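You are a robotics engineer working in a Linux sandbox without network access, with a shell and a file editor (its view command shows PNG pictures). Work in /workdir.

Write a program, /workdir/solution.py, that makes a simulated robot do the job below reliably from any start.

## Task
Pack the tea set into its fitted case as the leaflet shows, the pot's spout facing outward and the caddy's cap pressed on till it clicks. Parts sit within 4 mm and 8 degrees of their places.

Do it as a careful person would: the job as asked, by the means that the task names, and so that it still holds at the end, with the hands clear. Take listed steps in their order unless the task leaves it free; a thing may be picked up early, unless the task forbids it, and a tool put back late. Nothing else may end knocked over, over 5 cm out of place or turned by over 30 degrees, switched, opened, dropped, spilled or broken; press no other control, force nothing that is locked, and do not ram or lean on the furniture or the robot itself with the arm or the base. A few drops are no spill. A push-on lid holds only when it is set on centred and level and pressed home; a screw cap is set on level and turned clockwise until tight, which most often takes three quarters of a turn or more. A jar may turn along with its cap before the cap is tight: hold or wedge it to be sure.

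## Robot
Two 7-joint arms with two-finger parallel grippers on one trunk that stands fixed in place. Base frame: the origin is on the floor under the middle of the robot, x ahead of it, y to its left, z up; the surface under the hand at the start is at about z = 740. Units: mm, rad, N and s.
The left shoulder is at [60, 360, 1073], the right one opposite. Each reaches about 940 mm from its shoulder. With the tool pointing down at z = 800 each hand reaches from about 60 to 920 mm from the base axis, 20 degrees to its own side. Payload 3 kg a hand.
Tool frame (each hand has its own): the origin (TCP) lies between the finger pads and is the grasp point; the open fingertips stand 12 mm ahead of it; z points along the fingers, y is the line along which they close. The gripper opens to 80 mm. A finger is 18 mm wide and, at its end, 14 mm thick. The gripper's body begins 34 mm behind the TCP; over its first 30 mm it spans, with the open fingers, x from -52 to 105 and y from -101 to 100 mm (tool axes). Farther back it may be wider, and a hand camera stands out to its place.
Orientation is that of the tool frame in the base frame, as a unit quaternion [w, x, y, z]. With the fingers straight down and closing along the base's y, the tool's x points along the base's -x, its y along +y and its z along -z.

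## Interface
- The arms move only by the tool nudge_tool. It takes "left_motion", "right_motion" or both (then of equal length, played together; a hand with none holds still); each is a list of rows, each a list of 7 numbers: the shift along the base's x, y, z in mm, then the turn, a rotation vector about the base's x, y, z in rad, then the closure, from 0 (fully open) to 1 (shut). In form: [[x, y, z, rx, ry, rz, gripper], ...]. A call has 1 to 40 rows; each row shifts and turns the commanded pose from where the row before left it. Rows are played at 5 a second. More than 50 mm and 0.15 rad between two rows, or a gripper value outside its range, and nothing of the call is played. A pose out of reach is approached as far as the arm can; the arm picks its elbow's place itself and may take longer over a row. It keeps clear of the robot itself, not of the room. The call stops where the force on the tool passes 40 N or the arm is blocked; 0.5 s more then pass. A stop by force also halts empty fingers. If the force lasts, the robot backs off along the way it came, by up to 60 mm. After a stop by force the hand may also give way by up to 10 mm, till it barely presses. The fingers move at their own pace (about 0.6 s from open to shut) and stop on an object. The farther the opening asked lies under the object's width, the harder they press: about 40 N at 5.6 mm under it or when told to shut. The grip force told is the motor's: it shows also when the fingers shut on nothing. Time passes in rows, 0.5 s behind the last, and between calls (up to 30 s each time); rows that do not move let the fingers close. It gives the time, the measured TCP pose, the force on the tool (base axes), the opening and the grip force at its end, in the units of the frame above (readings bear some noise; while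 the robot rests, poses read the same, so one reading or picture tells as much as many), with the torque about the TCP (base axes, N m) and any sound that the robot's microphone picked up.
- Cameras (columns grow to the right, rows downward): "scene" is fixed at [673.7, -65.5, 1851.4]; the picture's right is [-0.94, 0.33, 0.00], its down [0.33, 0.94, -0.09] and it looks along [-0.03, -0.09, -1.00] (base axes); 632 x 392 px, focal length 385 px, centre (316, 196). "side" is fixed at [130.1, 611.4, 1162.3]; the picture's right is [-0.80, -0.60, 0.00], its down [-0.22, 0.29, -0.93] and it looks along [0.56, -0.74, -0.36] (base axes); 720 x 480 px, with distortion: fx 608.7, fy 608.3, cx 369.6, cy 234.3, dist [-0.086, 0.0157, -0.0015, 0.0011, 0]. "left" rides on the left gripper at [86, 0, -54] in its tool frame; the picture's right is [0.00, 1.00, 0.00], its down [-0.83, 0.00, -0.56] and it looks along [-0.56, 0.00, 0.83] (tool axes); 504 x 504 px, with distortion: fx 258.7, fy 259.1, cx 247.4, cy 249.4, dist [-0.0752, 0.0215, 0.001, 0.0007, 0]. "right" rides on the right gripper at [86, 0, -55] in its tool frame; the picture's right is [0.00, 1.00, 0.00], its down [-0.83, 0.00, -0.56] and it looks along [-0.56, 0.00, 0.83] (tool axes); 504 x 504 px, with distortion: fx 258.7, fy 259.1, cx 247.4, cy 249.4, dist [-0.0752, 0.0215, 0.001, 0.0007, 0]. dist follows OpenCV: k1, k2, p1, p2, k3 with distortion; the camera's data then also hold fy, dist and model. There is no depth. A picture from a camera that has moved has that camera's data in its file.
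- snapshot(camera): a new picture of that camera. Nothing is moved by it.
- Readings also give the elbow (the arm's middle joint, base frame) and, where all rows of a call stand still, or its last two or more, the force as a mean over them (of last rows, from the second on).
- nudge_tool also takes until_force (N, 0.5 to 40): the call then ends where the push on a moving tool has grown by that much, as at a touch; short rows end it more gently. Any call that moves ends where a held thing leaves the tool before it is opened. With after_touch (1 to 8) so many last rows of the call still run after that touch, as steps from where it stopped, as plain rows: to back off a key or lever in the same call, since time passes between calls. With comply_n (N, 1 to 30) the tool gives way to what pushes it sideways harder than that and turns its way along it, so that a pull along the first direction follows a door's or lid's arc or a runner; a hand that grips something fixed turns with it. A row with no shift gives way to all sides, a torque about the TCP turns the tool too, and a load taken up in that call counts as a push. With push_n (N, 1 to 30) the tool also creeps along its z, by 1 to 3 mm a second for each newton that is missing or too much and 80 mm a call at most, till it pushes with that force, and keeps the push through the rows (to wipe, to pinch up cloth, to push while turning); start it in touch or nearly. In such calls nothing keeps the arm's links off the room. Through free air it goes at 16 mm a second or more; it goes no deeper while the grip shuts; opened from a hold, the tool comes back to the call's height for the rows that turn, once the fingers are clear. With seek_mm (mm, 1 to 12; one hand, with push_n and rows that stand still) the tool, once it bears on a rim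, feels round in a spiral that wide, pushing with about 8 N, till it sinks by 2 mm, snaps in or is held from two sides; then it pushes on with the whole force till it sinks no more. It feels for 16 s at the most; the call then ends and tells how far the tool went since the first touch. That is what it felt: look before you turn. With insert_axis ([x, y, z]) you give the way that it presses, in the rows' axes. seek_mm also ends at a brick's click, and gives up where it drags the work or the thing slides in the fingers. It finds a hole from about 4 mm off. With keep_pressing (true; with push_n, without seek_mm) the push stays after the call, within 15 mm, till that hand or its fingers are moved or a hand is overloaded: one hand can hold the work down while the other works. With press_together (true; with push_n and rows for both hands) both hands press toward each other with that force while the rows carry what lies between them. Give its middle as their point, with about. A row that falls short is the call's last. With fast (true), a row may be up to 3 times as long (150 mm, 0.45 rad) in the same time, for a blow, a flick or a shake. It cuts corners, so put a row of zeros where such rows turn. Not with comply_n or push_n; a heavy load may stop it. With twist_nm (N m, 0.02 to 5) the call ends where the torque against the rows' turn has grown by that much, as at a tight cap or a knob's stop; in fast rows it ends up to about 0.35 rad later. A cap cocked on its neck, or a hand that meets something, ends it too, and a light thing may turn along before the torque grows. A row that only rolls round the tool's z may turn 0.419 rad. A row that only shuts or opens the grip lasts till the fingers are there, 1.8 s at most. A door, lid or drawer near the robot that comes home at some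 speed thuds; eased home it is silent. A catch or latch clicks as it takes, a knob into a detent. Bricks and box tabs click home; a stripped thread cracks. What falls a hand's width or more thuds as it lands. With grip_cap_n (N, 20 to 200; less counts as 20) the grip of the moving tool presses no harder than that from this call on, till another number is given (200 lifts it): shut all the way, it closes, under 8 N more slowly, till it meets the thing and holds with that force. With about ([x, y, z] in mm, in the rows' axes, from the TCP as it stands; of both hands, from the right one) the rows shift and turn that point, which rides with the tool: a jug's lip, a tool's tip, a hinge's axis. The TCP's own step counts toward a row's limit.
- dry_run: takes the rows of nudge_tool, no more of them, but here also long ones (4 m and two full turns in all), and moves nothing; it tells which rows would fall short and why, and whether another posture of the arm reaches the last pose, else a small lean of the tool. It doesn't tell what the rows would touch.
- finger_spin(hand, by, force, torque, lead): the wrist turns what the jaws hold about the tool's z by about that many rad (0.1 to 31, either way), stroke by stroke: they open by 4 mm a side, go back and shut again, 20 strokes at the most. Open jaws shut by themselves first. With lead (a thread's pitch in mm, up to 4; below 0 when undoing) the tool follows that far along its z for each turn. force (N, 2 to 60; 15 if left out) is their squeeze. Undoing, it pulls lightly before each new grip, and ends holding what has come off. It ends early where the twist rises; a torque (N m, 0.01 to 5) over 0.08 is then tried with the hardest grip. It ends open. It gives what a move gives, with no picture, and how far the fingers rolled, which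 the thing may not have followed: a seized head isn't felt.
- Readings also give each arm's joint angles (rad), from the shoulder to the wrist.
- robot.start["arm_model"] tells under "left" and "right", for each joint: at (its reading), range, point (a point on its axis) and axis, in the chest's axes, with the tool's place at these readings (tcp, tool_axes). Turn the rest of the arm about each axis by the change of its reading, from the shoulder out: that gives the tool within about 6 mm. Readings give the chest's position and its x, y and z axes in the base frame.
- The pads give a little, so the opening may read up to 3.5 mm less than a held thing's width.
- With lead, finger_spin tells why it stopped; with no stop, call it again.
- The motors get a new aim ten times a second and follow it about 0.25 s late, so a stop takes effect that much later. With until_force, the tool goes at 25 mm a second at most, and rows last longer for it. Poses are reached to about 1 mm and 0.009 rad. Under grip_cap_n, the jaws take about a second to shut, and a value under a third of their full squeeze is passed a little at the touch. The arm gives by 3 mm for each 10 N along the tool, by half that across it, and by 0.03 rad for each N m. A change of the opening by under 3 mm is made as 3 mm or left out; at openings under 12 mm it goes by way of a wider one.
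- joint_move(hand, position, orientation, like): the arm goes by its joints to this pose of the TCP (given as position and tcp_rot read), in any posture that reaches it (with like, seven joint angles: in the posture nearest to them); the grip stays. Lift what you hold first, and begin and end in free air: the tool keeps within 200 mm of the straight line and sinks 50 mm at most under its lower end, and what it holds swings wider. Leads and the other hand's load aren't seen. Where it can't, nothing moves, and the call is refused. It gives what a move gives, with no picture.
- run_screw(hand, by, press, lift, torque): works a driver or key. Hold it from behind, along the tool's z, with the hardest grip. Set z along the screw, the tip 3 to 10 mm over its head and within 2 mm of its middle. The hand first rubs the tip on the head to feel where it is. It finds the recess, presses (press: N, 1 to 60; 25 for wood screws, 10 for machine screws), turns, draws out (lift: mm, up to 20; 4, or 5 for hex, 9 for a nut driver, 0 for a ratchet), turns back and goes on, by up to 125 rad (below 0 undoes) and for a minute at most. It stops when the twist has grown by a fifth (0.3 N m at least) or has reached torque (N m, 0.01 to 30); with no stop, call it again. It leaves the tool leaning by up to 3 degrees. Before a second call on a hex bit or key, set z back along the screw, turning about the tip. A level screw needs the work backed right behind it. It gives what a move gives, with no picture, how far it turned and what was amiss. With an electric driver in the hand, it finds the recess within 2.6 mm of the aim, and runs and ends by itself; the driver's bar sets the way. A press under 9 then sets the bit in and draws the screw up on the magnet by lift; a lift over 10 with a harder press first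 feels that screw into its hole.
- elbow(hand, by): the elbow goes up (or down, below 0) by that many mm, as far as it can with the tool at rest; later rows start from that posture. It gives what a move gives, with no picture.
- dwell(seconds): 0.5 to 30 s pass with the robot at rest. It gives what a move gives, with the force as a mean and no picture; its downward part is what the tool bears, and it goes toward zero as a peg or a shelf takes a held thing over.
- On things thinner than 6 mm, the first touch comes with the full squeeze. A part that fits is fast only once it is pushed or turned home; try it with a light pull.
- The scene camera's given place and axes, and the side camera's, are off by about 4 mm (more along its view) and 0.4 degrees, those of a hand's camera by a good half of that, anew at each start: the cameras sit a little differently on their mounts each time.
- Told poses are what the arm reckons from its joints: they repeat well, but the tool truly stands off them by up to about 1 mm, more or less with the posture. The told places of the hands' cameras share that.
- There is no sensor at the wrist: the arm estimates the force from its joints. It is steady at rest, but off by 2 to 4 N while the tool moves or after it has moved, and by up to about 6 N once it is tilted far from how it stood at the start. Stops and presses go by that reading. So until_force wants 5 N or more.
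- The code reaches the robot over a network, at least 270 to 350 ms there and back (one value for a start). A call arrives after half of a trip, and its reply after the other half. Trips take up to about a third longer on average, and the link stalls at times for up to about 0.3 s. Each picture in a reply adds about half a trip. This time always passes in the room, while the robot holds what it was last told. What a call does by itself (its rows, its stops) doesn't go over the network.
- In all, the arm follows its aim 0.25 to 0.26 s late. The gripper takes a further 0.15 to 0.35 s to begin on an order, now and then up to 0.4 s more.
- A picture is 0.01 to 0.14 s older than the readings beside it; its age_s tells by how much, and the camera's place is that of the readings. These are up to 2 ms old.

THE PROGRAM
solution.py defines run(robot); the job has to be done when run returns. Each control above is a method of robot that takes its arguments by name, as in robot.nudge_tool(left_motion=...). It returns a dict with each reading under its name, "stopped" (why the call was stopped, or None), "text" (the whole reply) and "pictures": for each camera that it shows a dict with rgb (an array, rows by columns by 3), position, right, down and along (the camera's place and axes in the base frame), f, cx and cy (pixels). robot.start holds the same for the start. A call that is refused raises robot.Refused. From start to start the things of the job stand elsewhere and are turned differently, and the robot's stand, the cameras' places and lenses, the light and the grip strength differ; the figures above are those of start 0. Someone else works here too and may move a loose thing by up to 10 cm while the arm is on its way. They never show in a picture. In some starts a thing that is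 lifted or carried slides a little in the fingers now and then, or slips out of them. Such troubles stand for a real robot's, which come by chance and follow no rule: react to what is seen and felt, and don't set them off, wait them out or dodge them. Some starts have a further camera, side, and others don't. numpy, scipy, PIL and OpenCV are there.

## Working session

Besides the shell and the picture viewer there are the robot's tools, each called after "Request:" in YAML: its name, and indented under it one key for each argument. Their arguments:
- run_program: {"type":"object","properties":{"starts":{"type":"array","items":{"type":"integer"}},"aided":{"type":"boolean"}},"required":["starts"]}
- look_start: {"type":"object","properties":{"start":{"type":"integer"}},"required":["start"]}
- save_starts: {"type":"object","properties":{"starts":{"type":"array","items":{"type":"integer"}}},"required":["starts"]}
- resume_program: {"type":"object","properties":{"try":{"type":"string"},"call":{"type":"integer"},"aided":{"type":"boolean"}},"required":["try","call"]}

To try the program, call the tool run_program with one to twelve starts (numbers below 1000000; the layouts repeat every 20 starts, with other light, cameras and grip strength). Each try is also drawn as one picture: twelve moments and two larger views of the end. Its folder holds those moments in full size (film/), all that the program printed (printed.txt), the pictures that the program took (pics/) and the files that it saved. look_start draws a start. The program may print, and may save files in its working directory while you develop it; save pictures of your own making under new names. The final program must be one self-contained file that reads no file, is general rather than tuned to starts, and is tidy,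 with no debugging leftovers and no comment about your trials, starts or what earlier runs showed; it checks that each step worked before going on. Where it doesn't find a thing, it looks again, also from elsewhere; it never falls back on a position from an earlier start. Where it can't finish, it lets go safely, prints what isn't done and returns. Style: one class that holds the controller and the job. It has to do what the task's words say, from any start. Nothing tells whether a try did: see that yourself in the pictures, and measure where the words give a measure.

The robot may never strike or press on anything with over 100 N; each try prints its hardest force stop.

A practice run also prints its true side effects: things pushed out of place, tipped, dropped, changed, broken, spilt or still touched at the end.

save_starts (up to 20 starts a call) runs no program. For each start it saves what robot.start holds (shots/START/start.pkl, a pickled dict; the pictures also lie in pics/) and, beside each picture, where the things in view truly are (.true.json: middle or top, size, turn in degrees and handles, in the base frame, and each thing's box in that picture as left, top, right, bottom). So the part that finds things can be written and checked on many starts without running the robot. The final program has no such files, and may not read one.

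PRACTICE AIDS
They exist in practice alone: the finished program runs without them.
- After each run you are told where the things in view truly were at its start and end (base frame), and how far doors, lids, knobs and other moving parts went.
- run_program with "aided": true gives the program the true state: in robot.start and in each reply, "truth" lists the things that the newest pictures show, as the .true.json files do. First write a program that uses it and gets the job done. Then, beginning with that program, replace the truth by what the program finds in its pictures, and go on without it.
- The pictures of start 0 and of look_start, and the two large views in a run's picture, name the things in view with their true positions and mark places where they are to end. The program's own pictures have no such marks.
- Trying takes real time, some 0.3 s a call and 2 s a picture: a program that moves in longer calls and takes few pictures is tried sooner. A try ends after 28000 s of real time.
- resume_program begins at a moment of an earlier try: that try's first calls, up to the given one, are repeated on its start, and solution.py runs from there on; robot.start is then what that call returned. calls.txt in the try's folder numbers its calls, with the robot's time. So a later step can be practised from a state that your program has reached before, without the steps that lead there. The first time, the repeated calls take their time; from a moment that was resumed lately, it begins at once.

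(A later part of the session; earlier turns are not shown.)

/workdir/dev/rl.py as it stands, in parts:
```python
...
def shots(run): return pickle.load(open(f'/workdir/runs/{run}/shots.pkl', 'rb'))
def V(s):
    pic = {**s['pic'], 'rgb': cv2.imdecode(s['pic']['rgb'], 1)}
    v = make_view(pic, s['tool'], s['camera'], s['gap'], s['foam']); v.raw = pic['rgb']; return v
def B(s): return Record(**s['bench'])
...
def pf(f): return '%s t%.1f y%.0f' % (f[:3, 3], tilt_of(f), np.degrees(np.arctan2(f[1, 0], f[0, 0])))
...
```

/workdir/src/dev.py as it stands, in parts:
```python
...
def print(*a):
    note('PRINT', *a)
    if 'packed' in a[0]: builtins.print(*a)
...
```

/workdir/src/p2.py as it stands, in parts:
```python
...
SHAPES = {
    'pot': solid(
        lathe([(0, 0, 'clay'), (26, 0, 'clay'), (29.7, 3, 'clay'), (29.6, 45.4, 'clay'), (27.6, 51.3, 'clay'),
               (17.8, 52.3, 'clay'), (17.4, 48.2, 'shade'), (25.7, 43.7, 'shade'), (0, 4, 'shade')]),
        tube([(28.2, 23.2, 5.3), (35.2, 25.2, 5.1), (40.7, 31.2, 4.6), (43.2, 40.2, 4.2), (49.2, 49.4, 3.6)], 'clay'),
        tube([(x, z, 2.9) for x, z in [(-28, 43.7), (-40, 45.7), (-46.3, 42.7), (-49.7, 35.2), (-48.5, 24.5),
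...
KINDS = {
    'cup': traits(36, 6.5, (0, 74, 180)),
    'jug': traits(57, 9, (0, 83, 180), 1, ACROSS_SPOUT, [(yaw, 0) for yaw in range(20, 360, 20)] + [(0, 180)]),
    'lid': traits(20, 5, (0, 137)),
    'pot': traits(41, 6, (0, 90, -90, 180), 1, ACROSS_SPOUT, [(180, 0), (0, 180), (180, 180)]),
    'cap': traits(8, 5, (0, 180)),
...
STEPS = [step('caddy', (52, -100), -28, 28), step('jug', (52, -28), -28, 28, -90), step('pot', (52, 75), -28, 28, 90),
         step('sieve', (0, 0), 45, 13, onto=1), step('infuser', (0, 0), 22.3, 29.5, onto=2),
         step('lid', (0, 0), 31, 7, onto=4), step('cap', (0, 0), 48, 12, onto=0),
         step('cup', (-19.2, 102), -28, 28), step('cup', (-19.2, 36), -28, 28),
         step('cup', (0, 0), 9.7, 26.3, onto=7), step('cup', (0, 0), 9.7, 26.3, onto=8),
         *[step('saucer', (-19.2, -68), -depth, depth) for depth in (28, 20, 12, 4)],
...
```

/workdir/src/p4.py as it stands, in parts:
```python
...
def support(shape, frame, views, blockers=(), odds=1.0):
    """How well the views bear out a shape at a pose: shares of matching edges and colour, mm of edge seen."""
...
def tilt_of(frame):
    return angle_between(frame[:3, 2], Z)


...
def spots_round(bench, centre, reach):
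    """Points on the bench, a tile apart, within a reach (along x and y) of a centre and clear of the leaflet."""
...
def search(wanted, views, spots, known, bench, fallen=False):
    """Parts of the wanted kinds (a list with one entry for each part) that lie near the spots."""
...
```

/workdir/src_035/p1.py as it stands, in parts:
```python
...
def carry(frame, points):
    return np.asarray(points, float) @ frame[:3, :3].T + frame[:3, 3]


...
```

```bash
cd /workdir && cat src/p5.py
```

```text
# ---------------------------------------------------------------- planning

SIDES = {'left': 1, 'right': -1}
SHOULDER = np.array([60.0, 360.0])
DOWN = np.diag([-1.0, 1.0, -1.0])
CAMERA_LEAN = 34.2
SHORTEST_REACH, LONGEST_REACH = 315.0, 800.0
WIDEST_TWIST, WIDEST_LEAN = 140.0, 84.0
PITCHES = (0, -18, 18, -27, 27, -38, 38, -46, 46, -54, 54)
STEEP = 35.0
ARM_RADIUS = 115.0
RELEASE = 4.5


def from_shoulder(hand, point):
    return point[:2] - SHOULDER * [1, SIDES[hand]]


def heading_of(hand, tool):
    """The tool's turn about the vertical, and how far that is from the middle of the wrist's range."""
    ahead, aside = from_shoulder(hand, tool[:3, 3])
    middle = np.degrees(np.arctan2(aside, ahead)) - 45 * SIDES[hand]
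    _, _, z, w = Rotation.from_matrix(tool[:3, :3] @ DOWN).as_quat()
    twist = (np.degrees(2 * np.arctan2(z, w)) - middle + 180) % 360 - 180
    return middle + twist, twist


def lean_of(tool):
    return angle_between(tool[:3, 2], -Z)


def path(hand, start, end, stride, swing=0.12):
    """Tool poses along a straight line, turning the way round that the wrist allows."""
    def state(tool):
        heading = heading_of(hand, tool)[0]
        lean = Rotation.from_matrix(turn(Z, -heading) @ tool[:3, :3] @ DOWN).as_rotvec()
        return np.r_[tool[:3, 3], np.radians(heading), lean]

    first, change = state(start), state(end) - state(start)
    count = max(np.linalg.norm(change[:3]) / stride, (abs(change[3]) + np.linalg.norm(change[4:])) / swing, 1)
    states = first + np.linspace(0, 1, int(np.ceil(count - 1e-6)) + 1)[1:, None] * change
    return [pose(each[:3], turn(Z, np.degrees(each[3])) @ Rotation.from_rotvec(each[4:]).as_matrix() @ DOWN)
            for each in states]


def looking(camera, tilt, heading, mount):
    """The tool pose that puts its camera at a place, with its view tilted from straight down."""
    rotation = turn(Z, heading) @ turn(Y, CAMERA_LEAN - tilt) @ DOWN
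    return pose(camera - rotation @ mount[:3, 3], rotation)


def strain(hand, tool):
    """How awkward a pose is for the arm; infinite where it is out of reach."""
    distance = np.linalg.norm(from_shoulder(hand, carry(tool, -230 * Z)))
    twist, lean = abs(heading_of(hand, tool)[1]), lean_of(tool)
    across, outward = -SIDES[hand] * tool[1, 3], tool[:2, 2] @ unit(from_shoulder(hand, tool[:3, 3]))
    if not SHORTEST_REACH < distance < LONGEST_REACH or twist > WIDEST_TWIST or lean > WIDEST_LEAN + 3 or across > 300:
        return np.inf
    excess = np.maximum([(distance - 640) / 110, (345 - distance) / 30, twist / 130, (across - 150) / 100,
                         (outward - 0.55) / 0.25], 0)
    return excess @ excess + lean / 25


def walls(border, heights):
    corners = np.c_[border, np.zeros(len(border))]
    points = subdivide(corners, np.roll(corners, -1, 0), 4.0)[0]
    return np.vstack([points + height * Z for height in heights])


def obstacles(bench, parts):
    """Points on everything that stands on the table."""
    case = np.vstack([CASE.skin, CASE.points, walls(CASE_OUTLINE, range(0, -int(CASE_HEIGHT), -6))])
    clouds = [carry(bench.case, case), carry(bench.leaflet, LEAFLET.skin)]
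    return np.vstack(clouds + [carry(part.frame, SHAPES[part.kind].skin[::2]) for part in parts])


def clearance(tool, boxes, cloud):
    """The least distance, up to 20, between the points and boxes that ride with the tool."""
    local, least = carry(inverse(tool), cloud), 20.0
    local = local[np.all((local > boxes[:, 0].min(0) - least) & (local < boxes[:, 1].max(0) + least), 1)]
    for low, high in boxes:
        outside = np.maximum(low - local, local - high)
        outside = outside[(outside[:, 0] < least) & (outside[:, 1] < least) & (outside[:, 2] < least)]
        distances = np.linalg.norm(np.maximum(outside, 0), axis=1) + np.minimum(outside.max(1, initial=-99), 0)
        least = distances.min(initial=least)
    return least


def headroom(tool, boxes, bench):
    """The least height of the boxes over the table and the tray."""
    corners = carry(tool, box_corners(boxes))
    return np.min(corners[:, 2] - floor(bench, corners))


def crowding(tool, boxes, cloud, bench, least):
    """How tight a pose is for the hand; infinite where it has less room than the least."""
    height = headroom(tool, boxes, bench) - lean_of(tool) / 25
    room = clearance(tool, boxes, cloud) if height > 1 else -1
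    return 6 / (room + 1) + 2 / height if room > least else np.inf


def route(hand, start, end, boxes, cloud, bench, stride):
    """Poses that lead up from the start and across to over the end, as low as the way is clear."""
    steep = max(lean_of(start), lean_of(end)) > STEEP
    for height in np.arange(CASE_TOP + 170 if steep else min(max(start[2, 3], end[2, 3]), CASE_TOP + 130), 1200, 12):
        first, last = (raised(tool, max(height - tool[2, 3], 0)) for tool in (start, end))
        if all(headroom(tool, boxes, bench) > 12 and clearance(tool, boxes, cloud) > 12
               for tool in [first] + path(hand, first, last, 25, 0.2)):
            return path(hand, start, first, stride / 2) + [first] + path(hand, first, last, stride)
    raise RuntimeError('no clear way for the hand')


def between_pads(kind, tool, margin=0):
    """The points of a part that lie between the pads, in the frame of a tool that is given in the part's."""
    local = carry(inverse(tool), np.vstack([SHAPES[kind].skin, SHAPES[kind].corners]))
    return local[(np.abs(local[:, 0]) < 9 + margin) & (np.abs(local[:, 2] - 1.5) < 10.5 + margin)]


def fits_round(kind, tool, width):
    return clearance(tool, hand_boxes(width + 6, width + 6), SHAPES[kind].skin) > 2


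@cache
def packing_grips(kind):
    """Ways to hold a part for packing it: the tool's pose in the part's frame and the width between the pads."""
    grips = []
    for azimuth, pitch, (deeper, risk) in product(KINDS[kind].azimuths, (0, -20, 20), ((4, 0), (0, 0.5), (-2, 3))):
        rotation = turn(Z, azimuth) @ turn(Y, pitch) @ DOWN
        tool = pose(KINDS[kind].hold * Z + (KINDS[kind].reach + deeper - FINGERTIP) * rotation[:, 2], rotation)
        width = 2 * np.abs(between_pads(kind, tool)[:, 1]).max()
        askew = abs((azimuth + 90) % 180 - 90) if KINDS[kind].symmetry == 1 else 0
        if fits_round(kind, tool, width):
            grips.append(Record(tool=tool, width=width, cost=risk + askew / 60))
    return grips


def relay_grips(part, rolls):
    """Ways to hold a part as it lies; the more opposite and square the spots under the pads, the better."""
    kind, frame = part.kind, part.frame
    axis = frame[:3, 2] if tilt_of(frame) % 177 > 3 and KINDS[kind].symmetry != 1 else frame[:3, 0]
    first, aside = np.degrees(np.arctan2(axis[1], axis[0])), 0.4 * SHAPES[kind].radius
    centre, bottom = carry(frame, SHAPES[kind].middle * Z), carry(frame, SHAPES[kind].corners)[:, 2].min()
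    for heading, roll, pitch, x, z in product(range(0, 360, 15), rolls, PITCHES, (0, -aside, aside), range(0, -25, -4)):
        rotation = turn(Z, first + heading) @ turn(X, roll) @ turn(Y, pitch) @ DOWN
        tool = pose(centre + rotation @ (x, 0, z), rotation)
        tips = carry(tool, [(-9, 0, FINGERTIP), (9, 0, FINGERTIP)])[:, 2].min()
        tool = inverse(frame) @ raised(tool, max(bottom + 2 + abs(pitch) / 25 - tips, 0))
        inner, points, outer = (between_pads(kind, tool, margin) for margin in (-3, 0, 3))
        if len(inner) > 10:
            low, high = points[:, 1].min(), points[:, 1].max()
            one, other = points[points[:, 1] < low + 1, ::2], points[points[:, 1] > high - 1, ::2]
            width, tool = high - low, tool @ pose((low + high) / 2 * Y)
            skew = cKDTree(one).query(other)[0].min() / max(width, 12)
            slope = (np.ptp(outer[:, 1]) - np.ptp(inner[:, 1])) / 12
            if 5 < width < 71 and skew < 0.5 and slope < 1 and fits_round(kind, tool, width):
                shaky = skew > 0.25 or slope > 0.5
                yield Record(tool=tool, width=width, cost=np.hypot(x, z) / 12 + 10 * skew + 4 * slope + 15 * shaky)


def uprighted(kind, grip):
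    """The pose over the origin from which a grip lets the part go best, to end upright on a level, and its cost."""
    held, stances = inverse(grip.tool)[:3, :3], []
    ideal = np.degrees(np.arctan2(held[0, 2], -held[2, 2]))
    corners = carry(grip.tool, box_corners(hand_boxes(grip.width, grip.width + 12)))
    for pitch in [*np.clip(ideal, *np.outer((-1, 1), np.linspace(WIDEST_LEAN, 60, 5))), *PITCHES]:
        frame = standing(kind, turn(Y, pitch) @ DOWN @ held)
        drop = max(1.2 + abs(pitch) / 25 - carry(frame, corners)[:, 2].min(), 0)
        rest = nearest_rest(kind, tilt_of(frame) + 18)
        stances.append((raised(frame, drop), rest / 6 + tilt_of(frame) / 8 + drop / 3))
    return min(stances, key=lambda each: each[1])


def squared(grip, planned):
    """A part's pose in the hand after the pads have centred it and turned it square to themselves."""
    across = grip[:3, :3] @ planned[:3, 1]
    rotation = turn(unit(np.cross(across, Y)), angle_between(across, Y)) @ grip[:3, :3]
    return pose(carry(grip, planned[:3, 3]) * [1, 0, 1] - rotation @ planned[:3, 3], rotation)


def pick_options(part, grips, hands, cloud, bench):
    """The grips for which there is room round the part, with the hand, the opening and the cost of each."""
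    corners = carry(part.frame, SHAPES[part.kind].corners)
    sunk = np.clip(np.max(floor(bench, corners) - corners[:, 2]), 0, 2.5)
    for grip in grips:
        tool = raised(part.frame @ grip.tool, sunk)
        able = [hand for hand in hands if strain(hand, tool) < np.inf]
        if able and abs(tool[2, 1]) < 0.45:
            for play, least, fear in ((16, 2, 0), (9, 2, 1.5), (5, 0.5, 4)):
                opening = min(grip.width + play, FULL_GAP)
                boxes = hand_boxes(grip.width, opening)
                cost = crowding(tool, boxes, cloud, bench, least)
                if cost < np.inf and clearance(raised(tool, 22), boxes, cloud) > least:
                    cost += grip.cost + fear + 8 * abs(tool[2, 1])
                    yield from (Record(part=part, hand=hand, grip=grip, pick=raised(tool, -sunk), opening=opening,
                                       cost=cost + strain(hand, tool)) for hand in able)
                    break


def letting_go(tool, width, cloud, bench, highest=5):
    """The least height over a pose at which the fingers have room to open, and its cost."""
    for drop in range(highest + 1):
        cost = crowding(raised(tool, drop), hand_boxes(width - 1, width + RELEASE), cloud, bench, 0.3)
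        if cost < np.inf:
            return drop, min(cost, 3) + drop / 2
    return 0, np.inf


def plans(picks, goals, cloud, bench, direct):
    """Picks paired with the goals that their grips allow, the best first; goals(grip) gives (frame, cost)."""
    costs, paired = {}, []
    for pick in picks:
        for goal, extra in goals(pick.grip):
            tool = goal @ pick.grip.tool
            key = (pick.hand, *np.round(tool[:3].ravel(), 2))
            if key not in costs:
                costs[key] = strain(pick.hand, tool)
                if costs[key] < np.inf:
                    costs[key] += letting_go(tool, pick.grip.width, cloud, bench)[1]
            if costs[key] < np.inf:
                swing = abs(heading_of(pick.hand, tool)[0] - heading_of(pick.hand, pick.pick)[0]) / 300
                cost = pick.cost + costs[key] + extra + swing
                paired.append(Record(**{**vars(pick), 'cost': cost}, goal=goal, place=tool, direct=direct))
    return sorted(paired, key=lambda plan: plan.cost)


def spins(kind, goal, count=24):
    """The goal in each of up to count turns about its own z that leave the part as it was."""
    count = min(KINDS[kind].symmetry, count)
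    return [goal @ pose(rotation=turn(Z, 360 * k / count)) for k in range(count)]


def free_spots(part, goal, cloud, bench):
    """A few level, open places to set a part down on its way to a goal, each with its cost."""
    spots = spots_round(bench, bench.tray[:2, 3] - (55, 0), (162, 486))
    radius = np.linalg.norm(SHAPES[part.kind].corners[:, :2], axis=1).max()
    room = cKDTree(cloud[:, :2]).query(spots[:, :2])[0] - radius
    reach = np.linalg.norm([from_shoulder(hand, goal[:3, 3]) for hand in SIDES], axis=1)
    taker = list(SIDES)[np.argmin(reach)]
    chosen = []
    for spot, free in zip(spots, room):
        level = abs(depth_in(TRAY_OUTLINE, carry(inverse(bench.tray), [spot]))[0]) > radius + 5
        if free > 18 and level and depth_in_case(bench, [spot])[0] < 0:
            far = max(np.linalg.norm(from_shoulder(taker, spot)) - 660, 0)
            chosen.append((spot, 40 / min(free, 60) + (far / 50) ** 2 + np.linalg.norm(spot - middle_of(part)) / 250))
    return sorted(chosen, key=lambda each: each[1])[:6]


def packing_plans(picks, kind, goal, cloud, bench):
    goals = [(each, 0) for each in spins(kind, goal)]
    return plans(picks, lambda grip: goals, cloud, bench, True)


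def direct_plans(part, goal, hands, cloud, bench):
    """Ways to take a part straight to its goal."""
    picks = pick_options(part, packing_grips(part.kind), hands, cloud, bench)
    return packing_plans(picks, part.kind, goal, cloud, bench)


def set_down_plans(picks, part, goal, cloud, bench):
    """Ways to stand a part on a free spot, as upright as can be and turned so that it can go on to its goal."""
    spots, onward = free_spots(part, goal, cloud, bench), []
    for pick in picks:
        pick.grip.stance, cost = uprighted(part.kind, pick.grip)
        pick.cost += cost
    if KINDS[part.kind].symmetry == 1:
        onward = packing_plans([Record(hand=hand, grip=grip, pick=goal @ grip.tool, cost=grip.cost) for hand, grip in
                                product(SIDES, packing_grips(part.kind))], part.kind, goal, cloud, bench)[:20]

    def goals(grip):
        for (spot, cost), yaw in product(spots, range(0, 360, 45)):
            frame = pose(spot, turn(Z, yaw)) @ grip.stance
            yield frame, cost + min([12] + [plan.cost + strain(plan.hand, frame @ plan.grip.tool) for plan in onward])

    return plans(sorted(picks, key=lambda pick: pick.cost)[:24], goals, cloud, bench, False)


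def relay_plans(part, goal, hands, cloud, bench):
    """Ways to take a part that can't go straight to its goal and stand it somewhere better."""
    picks = list(pick_options(part, [*packing_grips(part.kind), *relay_grips(part, [0])], hands, cloud, bench))
    if all(pick.cost > 7 for pick in picks):
        picks += pick_options(part, relay_grips(part, [-12, 12, -24, 24]), hands, cloud, bench)
    return set_down_plans(picks, part, goal, cloud, bench)
```

```bash
cd /workdir && ls runs | tr '\n' ' '; echo; ls runs/*/shots.pkl | wc -l; ls dev; cat src/p2.py | sed -n 95,150p
```

```text
002_start11 003_start11 004_start11 005_start11 006_start24 006_start25 006_start26 006_start27 006_start28 006_start29 006_start30 006_start34 007_start0 008_start11 008_start3 009_start3 010_start0 010_start1 010_start2 010_start3 010_start4 010_start5 010_start6 010_start7 010_start8 010_start9 011_start3 012_start3 013_start3 013_start5 013_start6 013_start9 014_start6 015_start9 016_start1 016_start10 016_start14 016_start17 016_start2 016_start4 016_start7 016_start8 017_start14 018_start14 019_start14 020_start14 021_start17 022_start17 023_start8 024_start8 025_start0 025_start1 025_start10 025_start11 025_start12 025_start13 025_start15 025_start16 025_start17 025_start18 025_start19 025_start4 026_start4 027_start4 028_start42 028_start43 028_start44 028_start45 028_start46 028_start47 028_start48 028_start49 028_start50 028_start54 028_start55 028_start59 029_start59 030_start54 031_start54 032_start54 033_start54 034_start54 035_start100 035_start101 035_start102 035_start103 035_start104 035_start105 035_start106 035_start107 035_start108 035_start109 035_start110 035_start111 036_start102 037_start102 038_start102 039_start60 039_start61 039_start62 039_start63 039_start64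 039_start71 040_start65 040_start66 040_start67 040_start68 040_start69 040_start70 040_start72 040_start73 040_start75 040_start76 
24
SRC.py
base.py
c1.py
c2.py
cache24.pkl
cache25.pkl
cache26.pkl
cache27.pkl
cache28.pkl
cache29.pkl
cache30.pkl
cache34.pkl
cal.py
cal1.pkl
cal1.py
cal2.py
cal3.py
cam.py
col.pkl
core.py
data.py
ed.py
exp4.py
f70.py
flip.py
found.py
found26.pkl
found29.pkl
hops.py
lineup.py
lineup2.py
lip.py
lip2.py
lip3.py
lip4.py
m.py
m2.py
o1
o2
pot.py
pot2.py
pot3.py
potviews.pkl
press_head.py
r4.sh
refit.py
reg.py
replay_inplace.py
rl.py
slips.py
slips2.py
sum.sh
t1.py
t10.py
t2.py
t3.py
t4.py
t5.py
t6.py
t7.py
t8.py
t9.py
t_relay.py
           oblong(26, 26) + (-19.2, -68), oblong(11.9, 48) + (-19.2, -68),
           oblong(9, 61) + (-76.2, 68), oblong(18, 15) + (-76.2, 68),
           oblong(8, 56) + (-76.2, -70), oblong(18, 15) + (-76.2, -70)]
TRAY_OUTLINE = oblong(128.5, 418)
LEAFLET_OUTLINE = oblong(155, 210)
LEAFLET_SLOPE = 60


def step(kind, place, seat, depth, yaw=0, onto=None):
    """A part's place in the case's frame: x and y, the height of its foot and how deep it is let in.

    A part that goes onto another is placed from that one's foot; onto is that one's number in STEPS.
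    """
    return Record(kind=kind, frame=pose((*place, seat), turn(Z, yaw)), depth=depth, onto=onto)


STEPS = [step('caddy', (52, -100), -28, 28), step('jug', (52, -28), -28, 28, -90), step('pot', (52, 75), -28, 28, 90),
         step('sieve', (0, 0), 45, 13, onto=1), step('infuser', (0, 0), 22.3, 29.5, onto=2),
         step('lid', (0, 0), 31, 7, onto=4), step('cap', (0, 0), 48, 12, onto=0),
         step('cup', (-19.2, 102), -28, 28), step('cup', (-19.2, 36), -28, 28),
         step('cup', (0, 0), 9.7, 26.3, onto=7), step('cup', (0, 0), 9.7, 26.3, onto=8),
         *[step('saucer', (-19.2, -68), -depth, depth) for depth in (28, 20, 12, 4)],
         step('tongs', (-76.2, 68), -12, 12, -90), step('brush', (-76.2, -70), -12, 12, -90)]
JUG_STEP, SIEVE_STEP = 1, 3


def depth_in(polygon, points):
    """How far the points lie inside a convex, anticlockwise polygon (below 0: outside)."""
    inward = unit(np.roll(polygon, -1, 0) - polygon)[:, ::-1] * [-1, 1]
    return (points[:, :2] @ inward.T - np.sum(polygon * inward, 1)).min(1)


def depth_in_pockets(points):
    return np.max([depth_in(pocket, points) for pocket in POCKETS], 0)


def plate(border, holes, paint, step):
    """A flat, level shape with holes."""
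    corners = [np.c_[polygon, np.zeros(len(polygon))] for polygon in [border] + holes]
    points, tangents, lengths, _ = subdivide(np.vstack(corners), np.vstack([np.roll(c, -1, 0) for c in corners]), 4.0)
    skin = np.array(list(product(*[np.arange(-half + 1, half, step) for half in border[0]], [0.0])))
    for hole in holes:
        keep = depth_in(hole, points) < 0.5
        points, tangents, lengths, skin = points[keep], tangents[keep], lengths[keep], skin[depth_in(hole, skin) < 0]
    up = np.tile(Z, (len(points), 1))
    return Record(triangles=np.zeros((0, 3, 3)), facing=np.zeros((0, 3)), points=points, tangents=tangents,
                  lengths=lengths, one=up, other=up, marked=np.ones(len(points)), skin=skin,
                  normals=np.tile(Z, (len(skin), 1)), paints=np.full(len(skin), paint), corners=corners[0],
                  middle=np.zeros(3), radius=np.linalg.norm(border[0]))


CASE = plate(FOAM_OUTLINE, POCKETS, 'foam', 4.0)
TRAY = plate(TRAY_OUTLINE, [], 'tray', 7.0)
LEAFLET = plate(LEAFLET_OUTLINE, [], 'paper', 10.0)
```

```bash
cd /workdir && cd dev && time python3 f70.py; cat ../runs/040_start70/log.txt | cut -c1-220 | grep -v "^ *[0-9.]* *\(load\|case\|study\|gap\|release\|inplace\|stop\)" | head -60
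```

```text
[(23, 73, 'left'), (24, 76, 'left'), (25, 80, 'left'), (27, 86, 'left'), (28, 90, 'left')]
0 [579.3  49.7 749.3] 0.4 0.62 36.0
0 d168 [584.1 440.4 754.9] t20.0 y-126 0.69 -> [578.3 446.1 750.2] t0.0 y-130 e0.39 c0.87 s0.38
1 d199 [575.8 339.2 749.3] t0.0 y0 0.68 -> [577.3 340.8 754.9] t7.2 y3 e0.40 c0.84 s0.35
2 d197 [585.3 340.  754.9] t20.0 y-83 0.67 -> [578.8 340.2 748.9] t0.0 y-79 e0.35 c0.84 s0.34
3 d174 [572.8 447.2 749.3] t0.0 y0 0.62 -> [577.6 447.9 755.4] t11.1 y-8 e0.48 c0.85 s0.43
4 d196 [587.1 332.4 754.9] t20.0 y-126 0.61 -> [579.4 337.6 748.9] t0.0 y-133 e0.32 c0.85 s0.31
5 d165 [588.2 442.6 754.9] t20.0 y-105 0.61 -> [579.2 446.6 749.8] t0.0 y-111 e0.40 c0.85 s0.39
9 d26 [789.2 430.4 756.4] t82.0 y-105 0.53 -> [791.1 429.6 756.4] t82.0 y-106 e0.37 c0.76 s0.36
21 d5 [753.2 439.6 745.9] t20.0 y-105 0.47 -> [745.5 440.7 740.7] t0.0 y-109 e0.35 c0.72 s0.34
22 d16 [761.8 438.2 778.6] t180.0 y0 0.46 -> [762.7 437.1 778.6] t180.0 y-0 e0.21 c0.81 s0.21
23 d4 [749.8 441.2 778.6] t180.0 y0 0.46 -> [751.1 439.8 779.1] t180.0 y-2 e0.36 c0.81 s0.35
25 d2 [743.8 441.2 740.3] t0.0 y0 0.46 -> [745.3 440.8 740.7] t0.0 y1 e0.35 c0.73 s0.34
28 d1 [727.9 442.8 756.4] t82.0 y85 0.46 -> [728.1 442.7 756.4] t82.0 y85 e0.61 c0.64 s0.53
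53 d17 [755.5 439.4 745.9] t20.0 y106 0.34 -> [757.2 438.5 742. ] t29.6 y113 e0.28 c0.82 s0.19
60 d27 [783.2 415.1 756.4] t82.0 y-126 0.33 -> [789.6 424.5 756.6] t82.0 y-114 e0.33 c0.75 s0.33
107 d20 [769.1 410.3 756.4] t82.0 y-147 0.28 -> [776.3 417.  752.9] t70.4 y-133 e0.28 c0.75 s0.25
119 d25 [762.2 483.1 756.4] t82.0 y-20 0.26 -> [759.3 481.  756.5] t82.0 y-18 e0.17 c0.41 s0.10
125 d16 [761.8 438.2 740.3] t0.0 y0 0.26 -> [759.8 439.1 734.6] t14.1 y3 e0.23 c0.73 s0.15
174 d24 [724.1 431.8 745.9] t20.0 y-169 0.24 -> [727.1 437.  743.4] t15.5 y-163 e0.18 c0.60 s0.14
180 d18 [744.3 427.  745.9] t20.0 y-83 0.24 -> [733.  431.3 746.9] t11.2 y-78 e0.15 c0.56 s0.10
225 d28 [768.2 483.1 756.4] t82.0 y-20 0.22 -> [773.3 478.5 744.9] t71.6 y-29 e0.20 c0.50 s0.10
263 d25 [742.1 470.2 745.9] t20.0 y-41 0.21 -> [750.9 460.2 748. ] t28.2 y-54 e0.15 c0.36 s0.07
267 d25 [722.8 450.2 740.3] t0.0 y0 0.21 -> [729.1 443.5 743. ] t14.9 y-1 e0.17 c0.57 s0.12
271 d19 [734.8 426.2 740.3] t0.0 y0 0.21 -> [729.5 425.2 745. ] t2.4 y-2 e0.16 c0.52 s0.11
337 d24 [705.8 455.6 756.4] t82.0 y64 0.19 -> [703.  456.8 756.6] t82.0 y62 e0.16 c0.49 s0.11
350 d23 [755.9 429.1 745.9] t20.0 y64 0.19 -> [758.4 440.  746.3] t26.6 y49 e0.24 c0.75 s0.21
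381 d29 [756.6 461.2 745.9] t20.0 y128 0.18 -> [754.6 461.  742.3] t28.2 y124 e0.22 c0.37 s0.09
391 d23 [722.8 444.2 778.6] t180.0 y0 0.18 -> [726.2 443.3 778.6] t180.0 y10 e0.20 c0.70 s0.19
432 d28 [716.3 426.8 745.9] t20.0 y85 0.17 -> [722.9 427.8 747.3] t10.4 y84 e0.15 c0.51 s0.10
447 d20 [758.8 426.2 778.6] t180.0 y0 0.17 -> [764.7 434.3 778.6] t180.0 y1 e0.19 c0.77 s0.19
462 d22 [761.8 426.2 778.6] t180.0 y0 0.16 -> [764.8 435.2 778.8] t180.0 y-5 e0.23 c0.77 s0.23
498 d28 [761.8 465.2 740.3] t0.0 y0 0.16 -> [762.9 466.8 740.5] t0.0 y-0 e0.12 c0.31 s0.06
509 d28 [722.8 426.2 740.3] t0.0 y0 0.15 -> [724.6 428.3 747.9] t12.9 y-0 e0.09 c0.45 s0.05
512 d25 [755.8 465.2 740.3] t0.0 y0 0.15 -> [755.8 461.  741.1] t4.6 y-3 e0.19 c0.40 s0.10
517 d28 [761.8 465.2 778.6] t180.0 y0 0.15 -> [761.  467.9 777.8] t163.1 y-11 e0.22 c0.30 s0.08
530 d25 [755.8 465.2 778.6] t180.0 y0 0.15 -> [756.3 468.7 778.3] t161.1 y1 e0.22 c0.30 s0.08
583 d22 [761.8 426.2 740.3] t0.0 y0 0.14 -> [756.3 436.4 742.9] t14.6 y9 e0.11 c0.65 s0.09
630 d28 [733.1 410.3 756.4] t82.0 y-147 0.13 -> [726.7 409.7 756.3] t82.0 y-156 e0.15 c0.38 s0.09
774 d28 [722.8 426.2 778.6] t180.0 y0 0.11 -> [725.8 427.9 778.6] t180.0 y1 e0.06 c0.56 s0.05
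   0.0 SKEW 0
   0.0 -- attempt at call 0 [  5  -5   4 127   0  58   9] [ 20   3   5 113   0  64  24]
  90.0 found cup0.68 cup0.71 cup0.74 cup0.65 jug0.74 lid0.80 pot0.68 cap0.78 cad0.83 sau0.71 sau0.75 sau0.66 sau0.82 sie0.78 ton0.78 bru0.52 missing ['infuser']
 123.0 plan 0 caddy right direct c1.6 lean 0 0 tilt 0 0 w44 open 60 head 56 60 call 67
 127.0 plan 0 caddy right direct c1.6 lean 0 0 tilt 0 0 w44 open 60 head 55 60 call 70
 167.7 PACKED 1 caddy [  51.  -100.1  -28.3] t0.2 y15 | truth d[-0.5  0.4 -0.1] t0 y-86.0 cpu 37
 167.7 -- attempt at call 91 [ -7 -37  -6 152  -4  65 -10] [ 31  30  -2 105   1  47 -32]
 167.7 plan 1 jug right direct c1.0 lean 0 0 tilt 0 0 w51 open 67 head 88 90 call 92
 176.9 plan 1 jug right direct c1.0 lean 0 0 tilt 0 0 w51 open 67 head 90 90 call 98
 232.4 PACKED 2 jug [ 52.4 -28.8 -27.8] t0.2 y-90 | truth d[-1.1  0.9  0.2] t0 y-90.0 cpu 40
 232.4 -- attempt at call 128 [ -7 -37  -6 152  -4  65 -10] [ 35  31  -2 103   2  44 -29]
 238.3 plan 2 pot left direct c1.8 lean 0 0 tilt 0 0 w59 open 75 head -82 -90 call 130
 246.8 plan 2 pot left direct c1.8 lean 0 0 tilt 0 0 w59 open 75 head -82 -90 call 136
 294.7 PACKED 3 pot [ 52.2  75.6 -28.4] t0.2 y90 | truth d[ 0.7 -0.1 -0. ] t0 y-90.0 cpu 42
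 294.7 -- attempt at call 163 [  8  23  14 119  -7  38 -35] [  8 -39 -19 152 -13  66  -2]
 300.4 plan 3 sieve right direct c2.2 lean 0 0 tilt 0 0 w54 open 70 head 56 60 call 165
 307.2 plan 3 sieve right direct c2.2 lean 0 0 tilt 0 0 w54 open 70 head 56 60 call 169
 345.4 PACKED 4 sieve [ 52.5 -29.3  17.7] t0.2 y0 | truth d[-1.   0.5  0.7] t0 y-161.0 cpu 44
 345.4 -- attempt at call 189 [-13 -37   0 152   0  65 -13] [ 46  35 -14  95  10  52 -31]
 395.6 found cup0.68 cup0.71 cup0.74 cup0.65 lid0.80 cap0.78 sau0.71 sau0.75 sau0.66 sau0.82 ton0.78 bru0.52 inf0.40 missing []
 395.6 refound [('infuser', '[788.4 662.1 756.3] t82.0 y-156', 0.4, '| truth d[ 34.9 237.5  -0.1] t82 y88.0')] []
 411.6 plan 4 infuser left RELAY [686.3 535.7 740.3] c22.3 lean 27 55 tilt 82 0 w41 open 57 head -67 -90 call 229
 425.0 PRINT Setback: the infuser is not where it was.
 425.0 -- attempt at call 235 [ -40   68   21   47    8   71 -100] [ 20 -41 -29 151 -20  69   5]
 431.8    dry left hand would fall short: row 1 (row 1: the arm is stretched; short by 67.0 mm and 0.087 rad; no clear posture reaches the last pose from here)
 431.8    dry left hand would fall short: row 1, 2 (row 1: the arm is stretched; short by 21.0 mm and 0.035 rad; no clear posture reaches the last pose from here)
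 431.8    dry left hand would fall short: row 1 (row 1: the arm is stretched; short by 19.0 mm and 0.017 rad; no clear posture reaches the last pose from here; it d
 431.8   near [780.9 679.5 758.9] #74 ['infuser']
 482.7 found cup0.68 cup0.71 cup0.74 cup0.65 lid0.80 cap0.78 sau0.71 sau0.75 sau0.66 sau0.82 ton0.78 bru0.52 inf0.43 missing []
 482.7 refound [('infuser', '[828.9 661.1 745.8] t22.0 y89', 0.43, '| truth d[ 90.  220.    4.5] t82 y88.0')] []
 497.0 plan 4 infuser left RELAY [682.  535.7 744. ] c20.0 lean 18 27 tilt 22 13 w41 open 57 head 7 -0 call 280
 497.0    dry left hand would fall short: row 5, 6 (row 5: the arm is stretched; short by 25.0 mm and 0.052 rad; another posture of the arm reaches the last pose)
 504.8 PRINT Setback: the infuser is not where it was.
 504.8 -- attempt at call 284 [-20  58  -4  62  12  42 -21] [ 19 -41 -29 151 -20  69   4]
 508.9    dry left hand would fall short: row 1 (row 1: the arm is stretched; short by 104.0 mm and 0.122 rad; no clear posture reaches the last pose from here)
 508.9    dry left hand would fall short: row 1, 2 (row 1: the arm is stretched; short by 54.0 mm and 0.122 rad; no clear posture reaches the last pose from here)
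 508.9    dry left hand would fall short: row 1 (row 1: the arm is stretched; short by 89.0 mm and 0.105 rad; no clear posture reaches the last pose from here)
 508.9   near [836.  662.  763.5] #88 []
 508.9 refound [('infuser', '[952.3 789.4 759.7] t89.2 y18', 0.61, '| truth d[212.3 329.2   0.9] t82 y88.0')] []
 508.9    dry left hand would fall short: row 1, 2, 3, 4, 5, 6, 7, 8, 9 (row 1: the arm is stretched; short by 34.0 mm and 0.384 rad; another posture of the arm rea
 508.9    dry left hand would fall short: row 1, 2, 3, 4, 5, 6, 7, 8 (row 1: the arm is stretched; short by 34.0 mm and 0.384 rad; another posture of the arm reache
 508.9    dry left hand would fall short: row 1, 2, 3, 4, 5, 6, 7, 8, 9 (row 1: the arm is stretched; short by 33.0 mm and 0.384 rad; another posture of the arm rea
 508.9    dry left hand would fall short: row 1, 2, 3, 4, 5, 6, 7, 8, 9, 10 (row 1: the arm is stretched; short by 34.0 mm and 0.384 rad; another posture of the arm
 508.9    dry left hand would fall short: row 1, 2, 3, 4, 5, 6, 7, 8 (row 1: the arm is stretched; short by 33.0 mm and 0.384 rad; another posture of the arm reache
 508.9    dry left hand would fall short: row 1, 2, 3, 4, 5, 6, 7, 8, 9 (row 1: the arm is stretched; short by 33.0 mm and 0.384 rad; another posture of the arm rea
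 508.9    dry left hand would fall short: row 1, 2, 3, 4, 5, 6, 7, 8, 9, 10 (row 1: the arm is stretched; short by 33.0 mm and 0.384 rad; another posture of the arm
 508.9    dry left hand would fall short: row 1, 2, 3, 4, 5, 6, 7, 8 (row 1: the arm is stretched; short by 33.0 mm and 0.384 rad; another posture of the arm reache
 508.9    dry left hand would fall short: row 1, 2, 3, 4, 5, 6, 7, 8, 9, 10 (row 1: the arm is stretched; short by 33.0 mm and 0.384 rad; another posture of the arm
 508.9    dry left hand would fall short: row 1, 2, 3, 4, 5, 6, 7, 8 (row 1: the arm is stretched; short by 34.0 mm and 0.384 rad; another posture of the arm reache
 508.9    dry left hand would fall short: row 1, 2, 3, 4, 5, 6, 7, 8 (row 1: the arm is stretched; short by 33.0 mm and 0.384 rad; another posture of the arm reache
 508.9    dry left hand would fall short: row 1, 2, 3, 4, 5, 6, 7, 8 (row 1: the arm is stretched; short by 33.0 mm and 0.384 rad; another posture of the arm reache
 508.9    dry left hand would fall short: row 1, 2, 3, 4, 5, 6, 7, 8 (row 1: the arm is stretched; short by 33.0 mm and 0.384 rad; another posture of the arm reache
 508.9    dry left hand would fall short: row 1, 2, 3, 4, 5, 6, 7, 8 (row 1: the arm is stretched; short by 33.0 mm and 0.384 rad; another posture of the arm reache
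 508.9    dry left hand would fall short: row 1, 2, 3, 4, 5, 6, 7, 8, 9, 10, 11, 12 (row 1: the arm is stretched; short by 34.0 mm and 0.384 rad; another posture of
 508.9    dry left hand would fall short: row 1, 2, 3, 4, 5, 6, 7, 8 (row 1: the arm is stretched; short by 32.0 mm and 0.367 rad; another posture of the arm reache
 508.9    dry left hand would fall short: row 1, 2, 3, 4, 5, 6, 7, 8 (row 1: the arm is stretched; short by 32.0 mm and 0.367 rad; another posture of the arm reache
 508.9    dry left hand would fall short: row 1, 2, 3, 4, 5, 6, 7, 8 (row 1: the arm is stretched; short by 32.0 mm and 0.367 rad; another posture of the arm reache
 508.9    dry left hand would fall short: row 1, 2, 3, 4, 5, 6, 7, 8, 9, 10, 11 (row 1: the arm is stretched; short by 34.0 mm and 0.384 rad; another posture of the
 508.9    dry left hand would fall short: row 1, 2, 3, 4, 5, 6, 7, 8 (row 1: the arm is stretched; short by 30.0 mm and 0.367 rad; another posture of the arm reache
 508.9    dry left hand would fall short: row 1, 2, 3, 4, 5, 6, 7, 8 (row 1: the arm is stretched; short by 29.0 mm and 0.367 rad; another posture of the arm reache
real	0m7.013s
user	0m6.605s
sys	0m0.539s
```

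```bash
cd /workdir && ls runs/*/shots.pkl | tr '\n' ' '; cat dev/r4.sh dev/reg.py | head -60; sed -n 1,94p src/p2.py | grep -n "KINDS" -A22 | head -50; df -h /workdir | tail -1
```

```text
runs/010_start1/shots.pkl runs/010_start3/shots.pkl runs/010_start4/shots.pkl runs/010_start5/shots.pkl runs/010_start6/shots.pkl runs/010_start8/shots.pkl runs/010_start9/shots.pkl runs/027_start4/shots.pkl runs/039_start60/shots.pkl runs/039_start61/shots.pkl runs/039_start62/shots.pkl runs/039_start63/shots.pkl runs/039_start64/shots.pkl runs/039_start71/shots.pkl runs/040_start65/shots.pkl runs/040_start66/shots.pkl runs/040_start67/shots.pkl runs/040_start68/shots.pkl runs/040_start69/shots.pkl runs/040_start70/shots.pkl runs/040_start72/shots.pkl runs/040_start73/shots.pkl runs/040_start75/shots.pkl runs/040_start76/shots.pkl (python3 t4.py 24 25 26 27 > o1 2>&1 &  python3 t4.py 28 29 30 34 > o2 2>&1; wait); cat o1 o2
python3 -c "
import cv2,numpy as np
cv2.imwrite('/workdir/view/a.jpg',np.vstack([cv2.imread(f'/workdir/view/s{n}.jpg') for n in (24,28)]))"
"""search regression from the first shots of runs: reg.py PREFIX..."""
import sys; __name__='x'
exec(open('/workdir/dev/cal2.py').read())
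import time
def stock(run):
    S = shots(run); n = next(i for i, s in enumerate(S) if s['parts']); case = spot_case(V(S[0])); views = []; T = {}
    for s in S[:n]:
        for t in s['truth'] or []: T[(t['name'], tuple(np.round(np.array(t['centre']) / 5)))] = t
    for hand, doubt in (('right', (100, 100, 2)), ('left', (1, 1, 1))):
        pre, post = calviews(S, hand)
        case, err = calibrate([V(S[i]) for i in pre], case, doubt)
        def W(i): return V({**S[i], 'camera': camera_pose(S[i]['pic']) @ err})
        close = [W(i) for i in post]; views += [W(i) for i in range(post[-1] + 1, n) if S[i]['hand'] == hand]
    return find_bench(case, close + views + [V(S[0])]), views, list(T.values())
def judge(parts, T):
    out = []
    for p in parts:
        k, f = p.kind, p.frame; m = carry(f, SHAPES[k].middle * Z); C = [t for t in T if t['name'].endswith(k)]
        if C:
            t = min(C, key=lambda t: np.linalg.norm(m - t['centre'])); e = np.linalg.norm(m - t['centre'])
            dy = (np.degrees(np.arctan2(f[1, 0], f[0, 0])) - t['yaw'] + 180 + 180 * (k == 'pot')) % 360 - 180 if KINDS[k].symmetry == 1 else 0
            if e > 4 or abs(tilt_of(f) - t['tilt']) > 6 or 8 < abs(dy): out.append('%s %s s%.2f | %s t%s dy%.0f' % (k, pf(f), p.support.score, t['centre'], t['tilt'], dy))
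    return out
if sys.argv[0].endswith('reg.py'):
  for d in sorted(sum((glob.glob(f'/workdir/runs/{p}') for p in sys.argv[1:]), [])):
    bench, views, T = stock(d.split('/')[-1]); t = time.time()
    found = search([s.kind for s in STEPS], views, spots_round(bench, bench.tray[:2, 3] - (35, 0), (306, 612)), [], bench)
    w = sorted(found, key=lambda p: p.support.score)[:3]
    print(d.split('/')[-1], len(found), '%.0fs' % (time.time() - t), ' '.join('%s%.2f' % (p.kind[:3], p.support.score) for p in w), judge(found, T), flush=True)
76:KINDS = {
77-    'cup': traits(36, 6.5, (0, 74, 180)),
78-    'jug': traits(57, 9, (0, 83, 180), 1, ACROSS_SPOUT, [(yaw, 0) for yaw in range(20, 360, 20)] + [(0, 180)]),
79-    'lid': traits(20, 5, (0, 137)),
80-    'pot': traits(41, 6, (0, 90, -90, 180), 1, ACROSS_SPOUT, [(180, 0), (0, 180), (180, 180)]),
81-    'cap': traits(8, 5, (0, 180)),
82-    'caddy': traits(43, 7, (0, 90, 180)),
83-    'saucer': traits(5, 3.5, (0, 180), 4, (0, 90, 180, 270)),
84-    'sieve': traits(18, 3.5, (0, 180)),
85-    'brush': traits(12, 3, (0,), 1, (0, 180), [(180, 0)]),
86-    'infuser': traits(34.5, 3.5, (0, 82, 180)),
87-    'tongs': traits(12, 3, (0,), 1, (0, 180), [(180, 0)]),
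88-}
89-
90-# The case's frame lies in the middle of the foam's top, the pot's pocket at +x and +y.
91-CASE_OUTLINE = oblong(102, 150)
92-FOAM_OUTLINE = oblong(97.1, 145.1)
93-POCKETS = [ring(30.5) + (52, 75), oblong(6.2, 55.3) + (52, 75), ring(22.5) + (52, -28), ring(22.9) + (52, -100),
94-           ring(23.5) + (-19.2, 102), ring(23.5) + (-19.2, 36),
/dev/vda        252G  4.6G   77G   6% /
```

```bash
cd /workdir/dev && cat > reg2.py <<'EOF'
"""search regression on logged surveys: reg2.py PREFIX..."""
import sys, glob, time
from rl import *
def stock(run):
    S = shots(run); n = next(i for i, s in enumerate(S) if s['parts']); T = {}
    for s in S[:n]:
        for t in s['truth'] or []: T[(t['name'], tuple(np.round(np.array(t['centre']) / 5)))] = t
    R = [i for i in range(n) if S[i]['hand'] == 'right'][-6:]; L = [i for i in range(n) if S[i]['hand'] == 'left'][-6:]
    return B(S[n]), [V(S[i]) for i in R + L], list(T.values())
def judge(parts, T):
    out = []
    for p in parts:
        k, f = p.kind, p.frame; m = carry(f, SHAPES[k].middle * Z); C = [t for t in T if t['name'].endswith(k)]
        if C:
            t = min(C, key=lambda t: np.linalg.norm(m - t['centre'])); e = np.linalg.norm(m - t['centre'])
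            dy = (np.degrees(np.arctan2(f[1, 0], f[0, 0])) - t['yaw'] + 180 + 180 * (k == 'pot')) % 360 - 180 if KINDS[k].symmetry == 1 else 0
            if e > 4 or abs(tilt_of(f) - t['tilt']) > 6 or 8 < abs(dy): out.append('%s %s s%.2f | %s t%s dy%.0f' % (k, pf(f), p.support.score, t['centre'], t['tilt'], dy))
    return out
if __name__ == '__main__':
  for d in sorted(sum((glob.glob(f'/workdir/runs/{p}') for p in sys.argv[1:]), [])):
    bench, views, T = stock(d.split('/')[-1]); t = time.process_time()
    found = search([s.kind for s in STEPS], views, spots_round(bench, bench.tray[:2, 3] - (35, 0), (306, 612)), [], bench)
    w = sorted(found, key=lambda p: p.support.score)[:3]
    print(d.split('/')[-1], len(found), '%.0fs' % (time.process_time() - t), ' '.join('%s%.2f' % (p.kind[:3], p.support.score) for p in w), judge(found, T), 'tray', bench.tray[:2, 3], flush=True)
EOF
export OMP_NUM_THREADS=1 OPENBLAS_NUM_THREADS=1; (python3 reg2.py '039*' '040_start7[56]' > o1 2>&1 & python3 reg2.py '040_start6*' '040_start7[023]' > o2 2>&1; wait); cat o1 o2; python3 -c "
from rl import *
S=shots('040_start70'); print(set(t['name'] for s in S for t in s['truth'] or []))"
```

```text
039_start60 17 19s inf0.58 cup0.64 cup0.65 ['saucer [588.7 140.7 757.5] t180.0 y-2 s0.80 | [590.0, 140.0, 753.0] t0 dy0', 'saucer [593.6  55.9 757.4] t180.0 y-6 s0.83 | [595.0, 55.0, 753.0] t0 dy0', 'saucer [567.2 231.7 757.7] t180.0 y72 s0.85 | [568.0, 231.0, 753.0] t0 dy0'] tray [ 679.5 -150.4]
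039_start61 17 21s ton0.41 bru0.56 inf0.57 ['tongs [ 366.8 -333.3  740.6] t0.0 y70 s0.41 | [367.0, -333.0, 747.0] t0 dy177'] tray [577.8  50. ]
039_start62 17 19s ton0.50 inf0.63 cup0.74 ['tongs [ 378.8 -393.7  740.2] t0.0 y101 s0.50 | [371.0, -355.0, 747.0] t0 dy180'] tray [580.5  -0.8]
039_start63 17 19s ton0.58 inf0.62 cup0.72 ['tongs [ 518.7 -528.6  740.5] t8.1 y-15 s0.58 | [520.0, -527.0, 747.0] t0 dy-0'] tray [580.1 -50. ]
039_start64 17 16s ton0.68 inf0.70 sau0.75 [] tray [ 629.7 -100.5]
039_start71 17 19s inf0.51 pot0.64 cup0.65 ['saucer [521.9 323.9 757.6] t180.0 y37 s0.81 | [521.0, 324.0, 753.0] t0 dy0', 'saucer [490.7 239.8 757. ] t180.0 y-2 s0.80 | [490.0, 240.0, 753.0] t0 dy0', 'saucer [495.7 154.7 757. ] t180.0 y-6 s0.83 | [495.0, 155.0, 753.0] t0 dy0'] tray [579.5 -50.5]
040_start75 17 19s ton0.47 lid0.62 bru0.65 ['tongs [ 546.8 -467.6  740.3] t0.0 y-2 s0.47 | [546.0, -468.0, 756.0] t8 dy1'] tray [678.7 -49.2]
040_start76 17 16s inf0.63 pot0.68 cup0.71 [] tray [630.1  -0.8]
040_start65 17 18s inf0.63 sie0.68 cad0.73 [] tray [580.3  -0. ]
040_start66 17 17s inf0.55 pot0.70 cup0.72 [] tray [579.9 -99.9]
040_start67 17 17s inf0.51 cup0.67 cup0.68 ['saucer [490.2 239.5 757.7] t180.0 y-2 s0.81 | [490.0, 240.0, 753.0] t0 dy0', 'saucer [495.3 154.5 757.6] t180.0 y-6 s0.85 | [495.0, 155.0, 753.0] t0 dy0'] tray [580.7 -51.4]
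040_start68 17 19s ton0.54 inf0.59 bru0.70 [] tray [629.8   0.8]
040_start69 17 17s inf0.52 cup0.67 cup0.67 ['saucer [590.3 139.7 757.6] t180.0 y-2 s0.81 | [590.0, 140.0, 753.0] t0 dy0', 'saucer [595.3  54.7 757.6] t180.0 y-6 s0.83 | [595.0, 55.0, 753.0] t0 dy0'] tray [ 679.  -150.7]
040_start70 16 23s bru0.52 cup0.65 sau0.66 [] tray [579.3  49.7]
040_start72 17 16s inf0.65 cup0.71 cup0.72 [] tray [ 628.4 -100.7]
040_start73 17 16s inf0.66 ton0.70 cup0.72 [] tray [ 579.2 -100.5]
{'bamboo tongs', 'pale green serving jug', 'bamboo pot brush', 'clay pot lid', 'steel infuser', 'small clay pot', 'square bamboo saucer', 'pale green tasting cup', 'bamboo sieve', 'blue tea caddy'}
```

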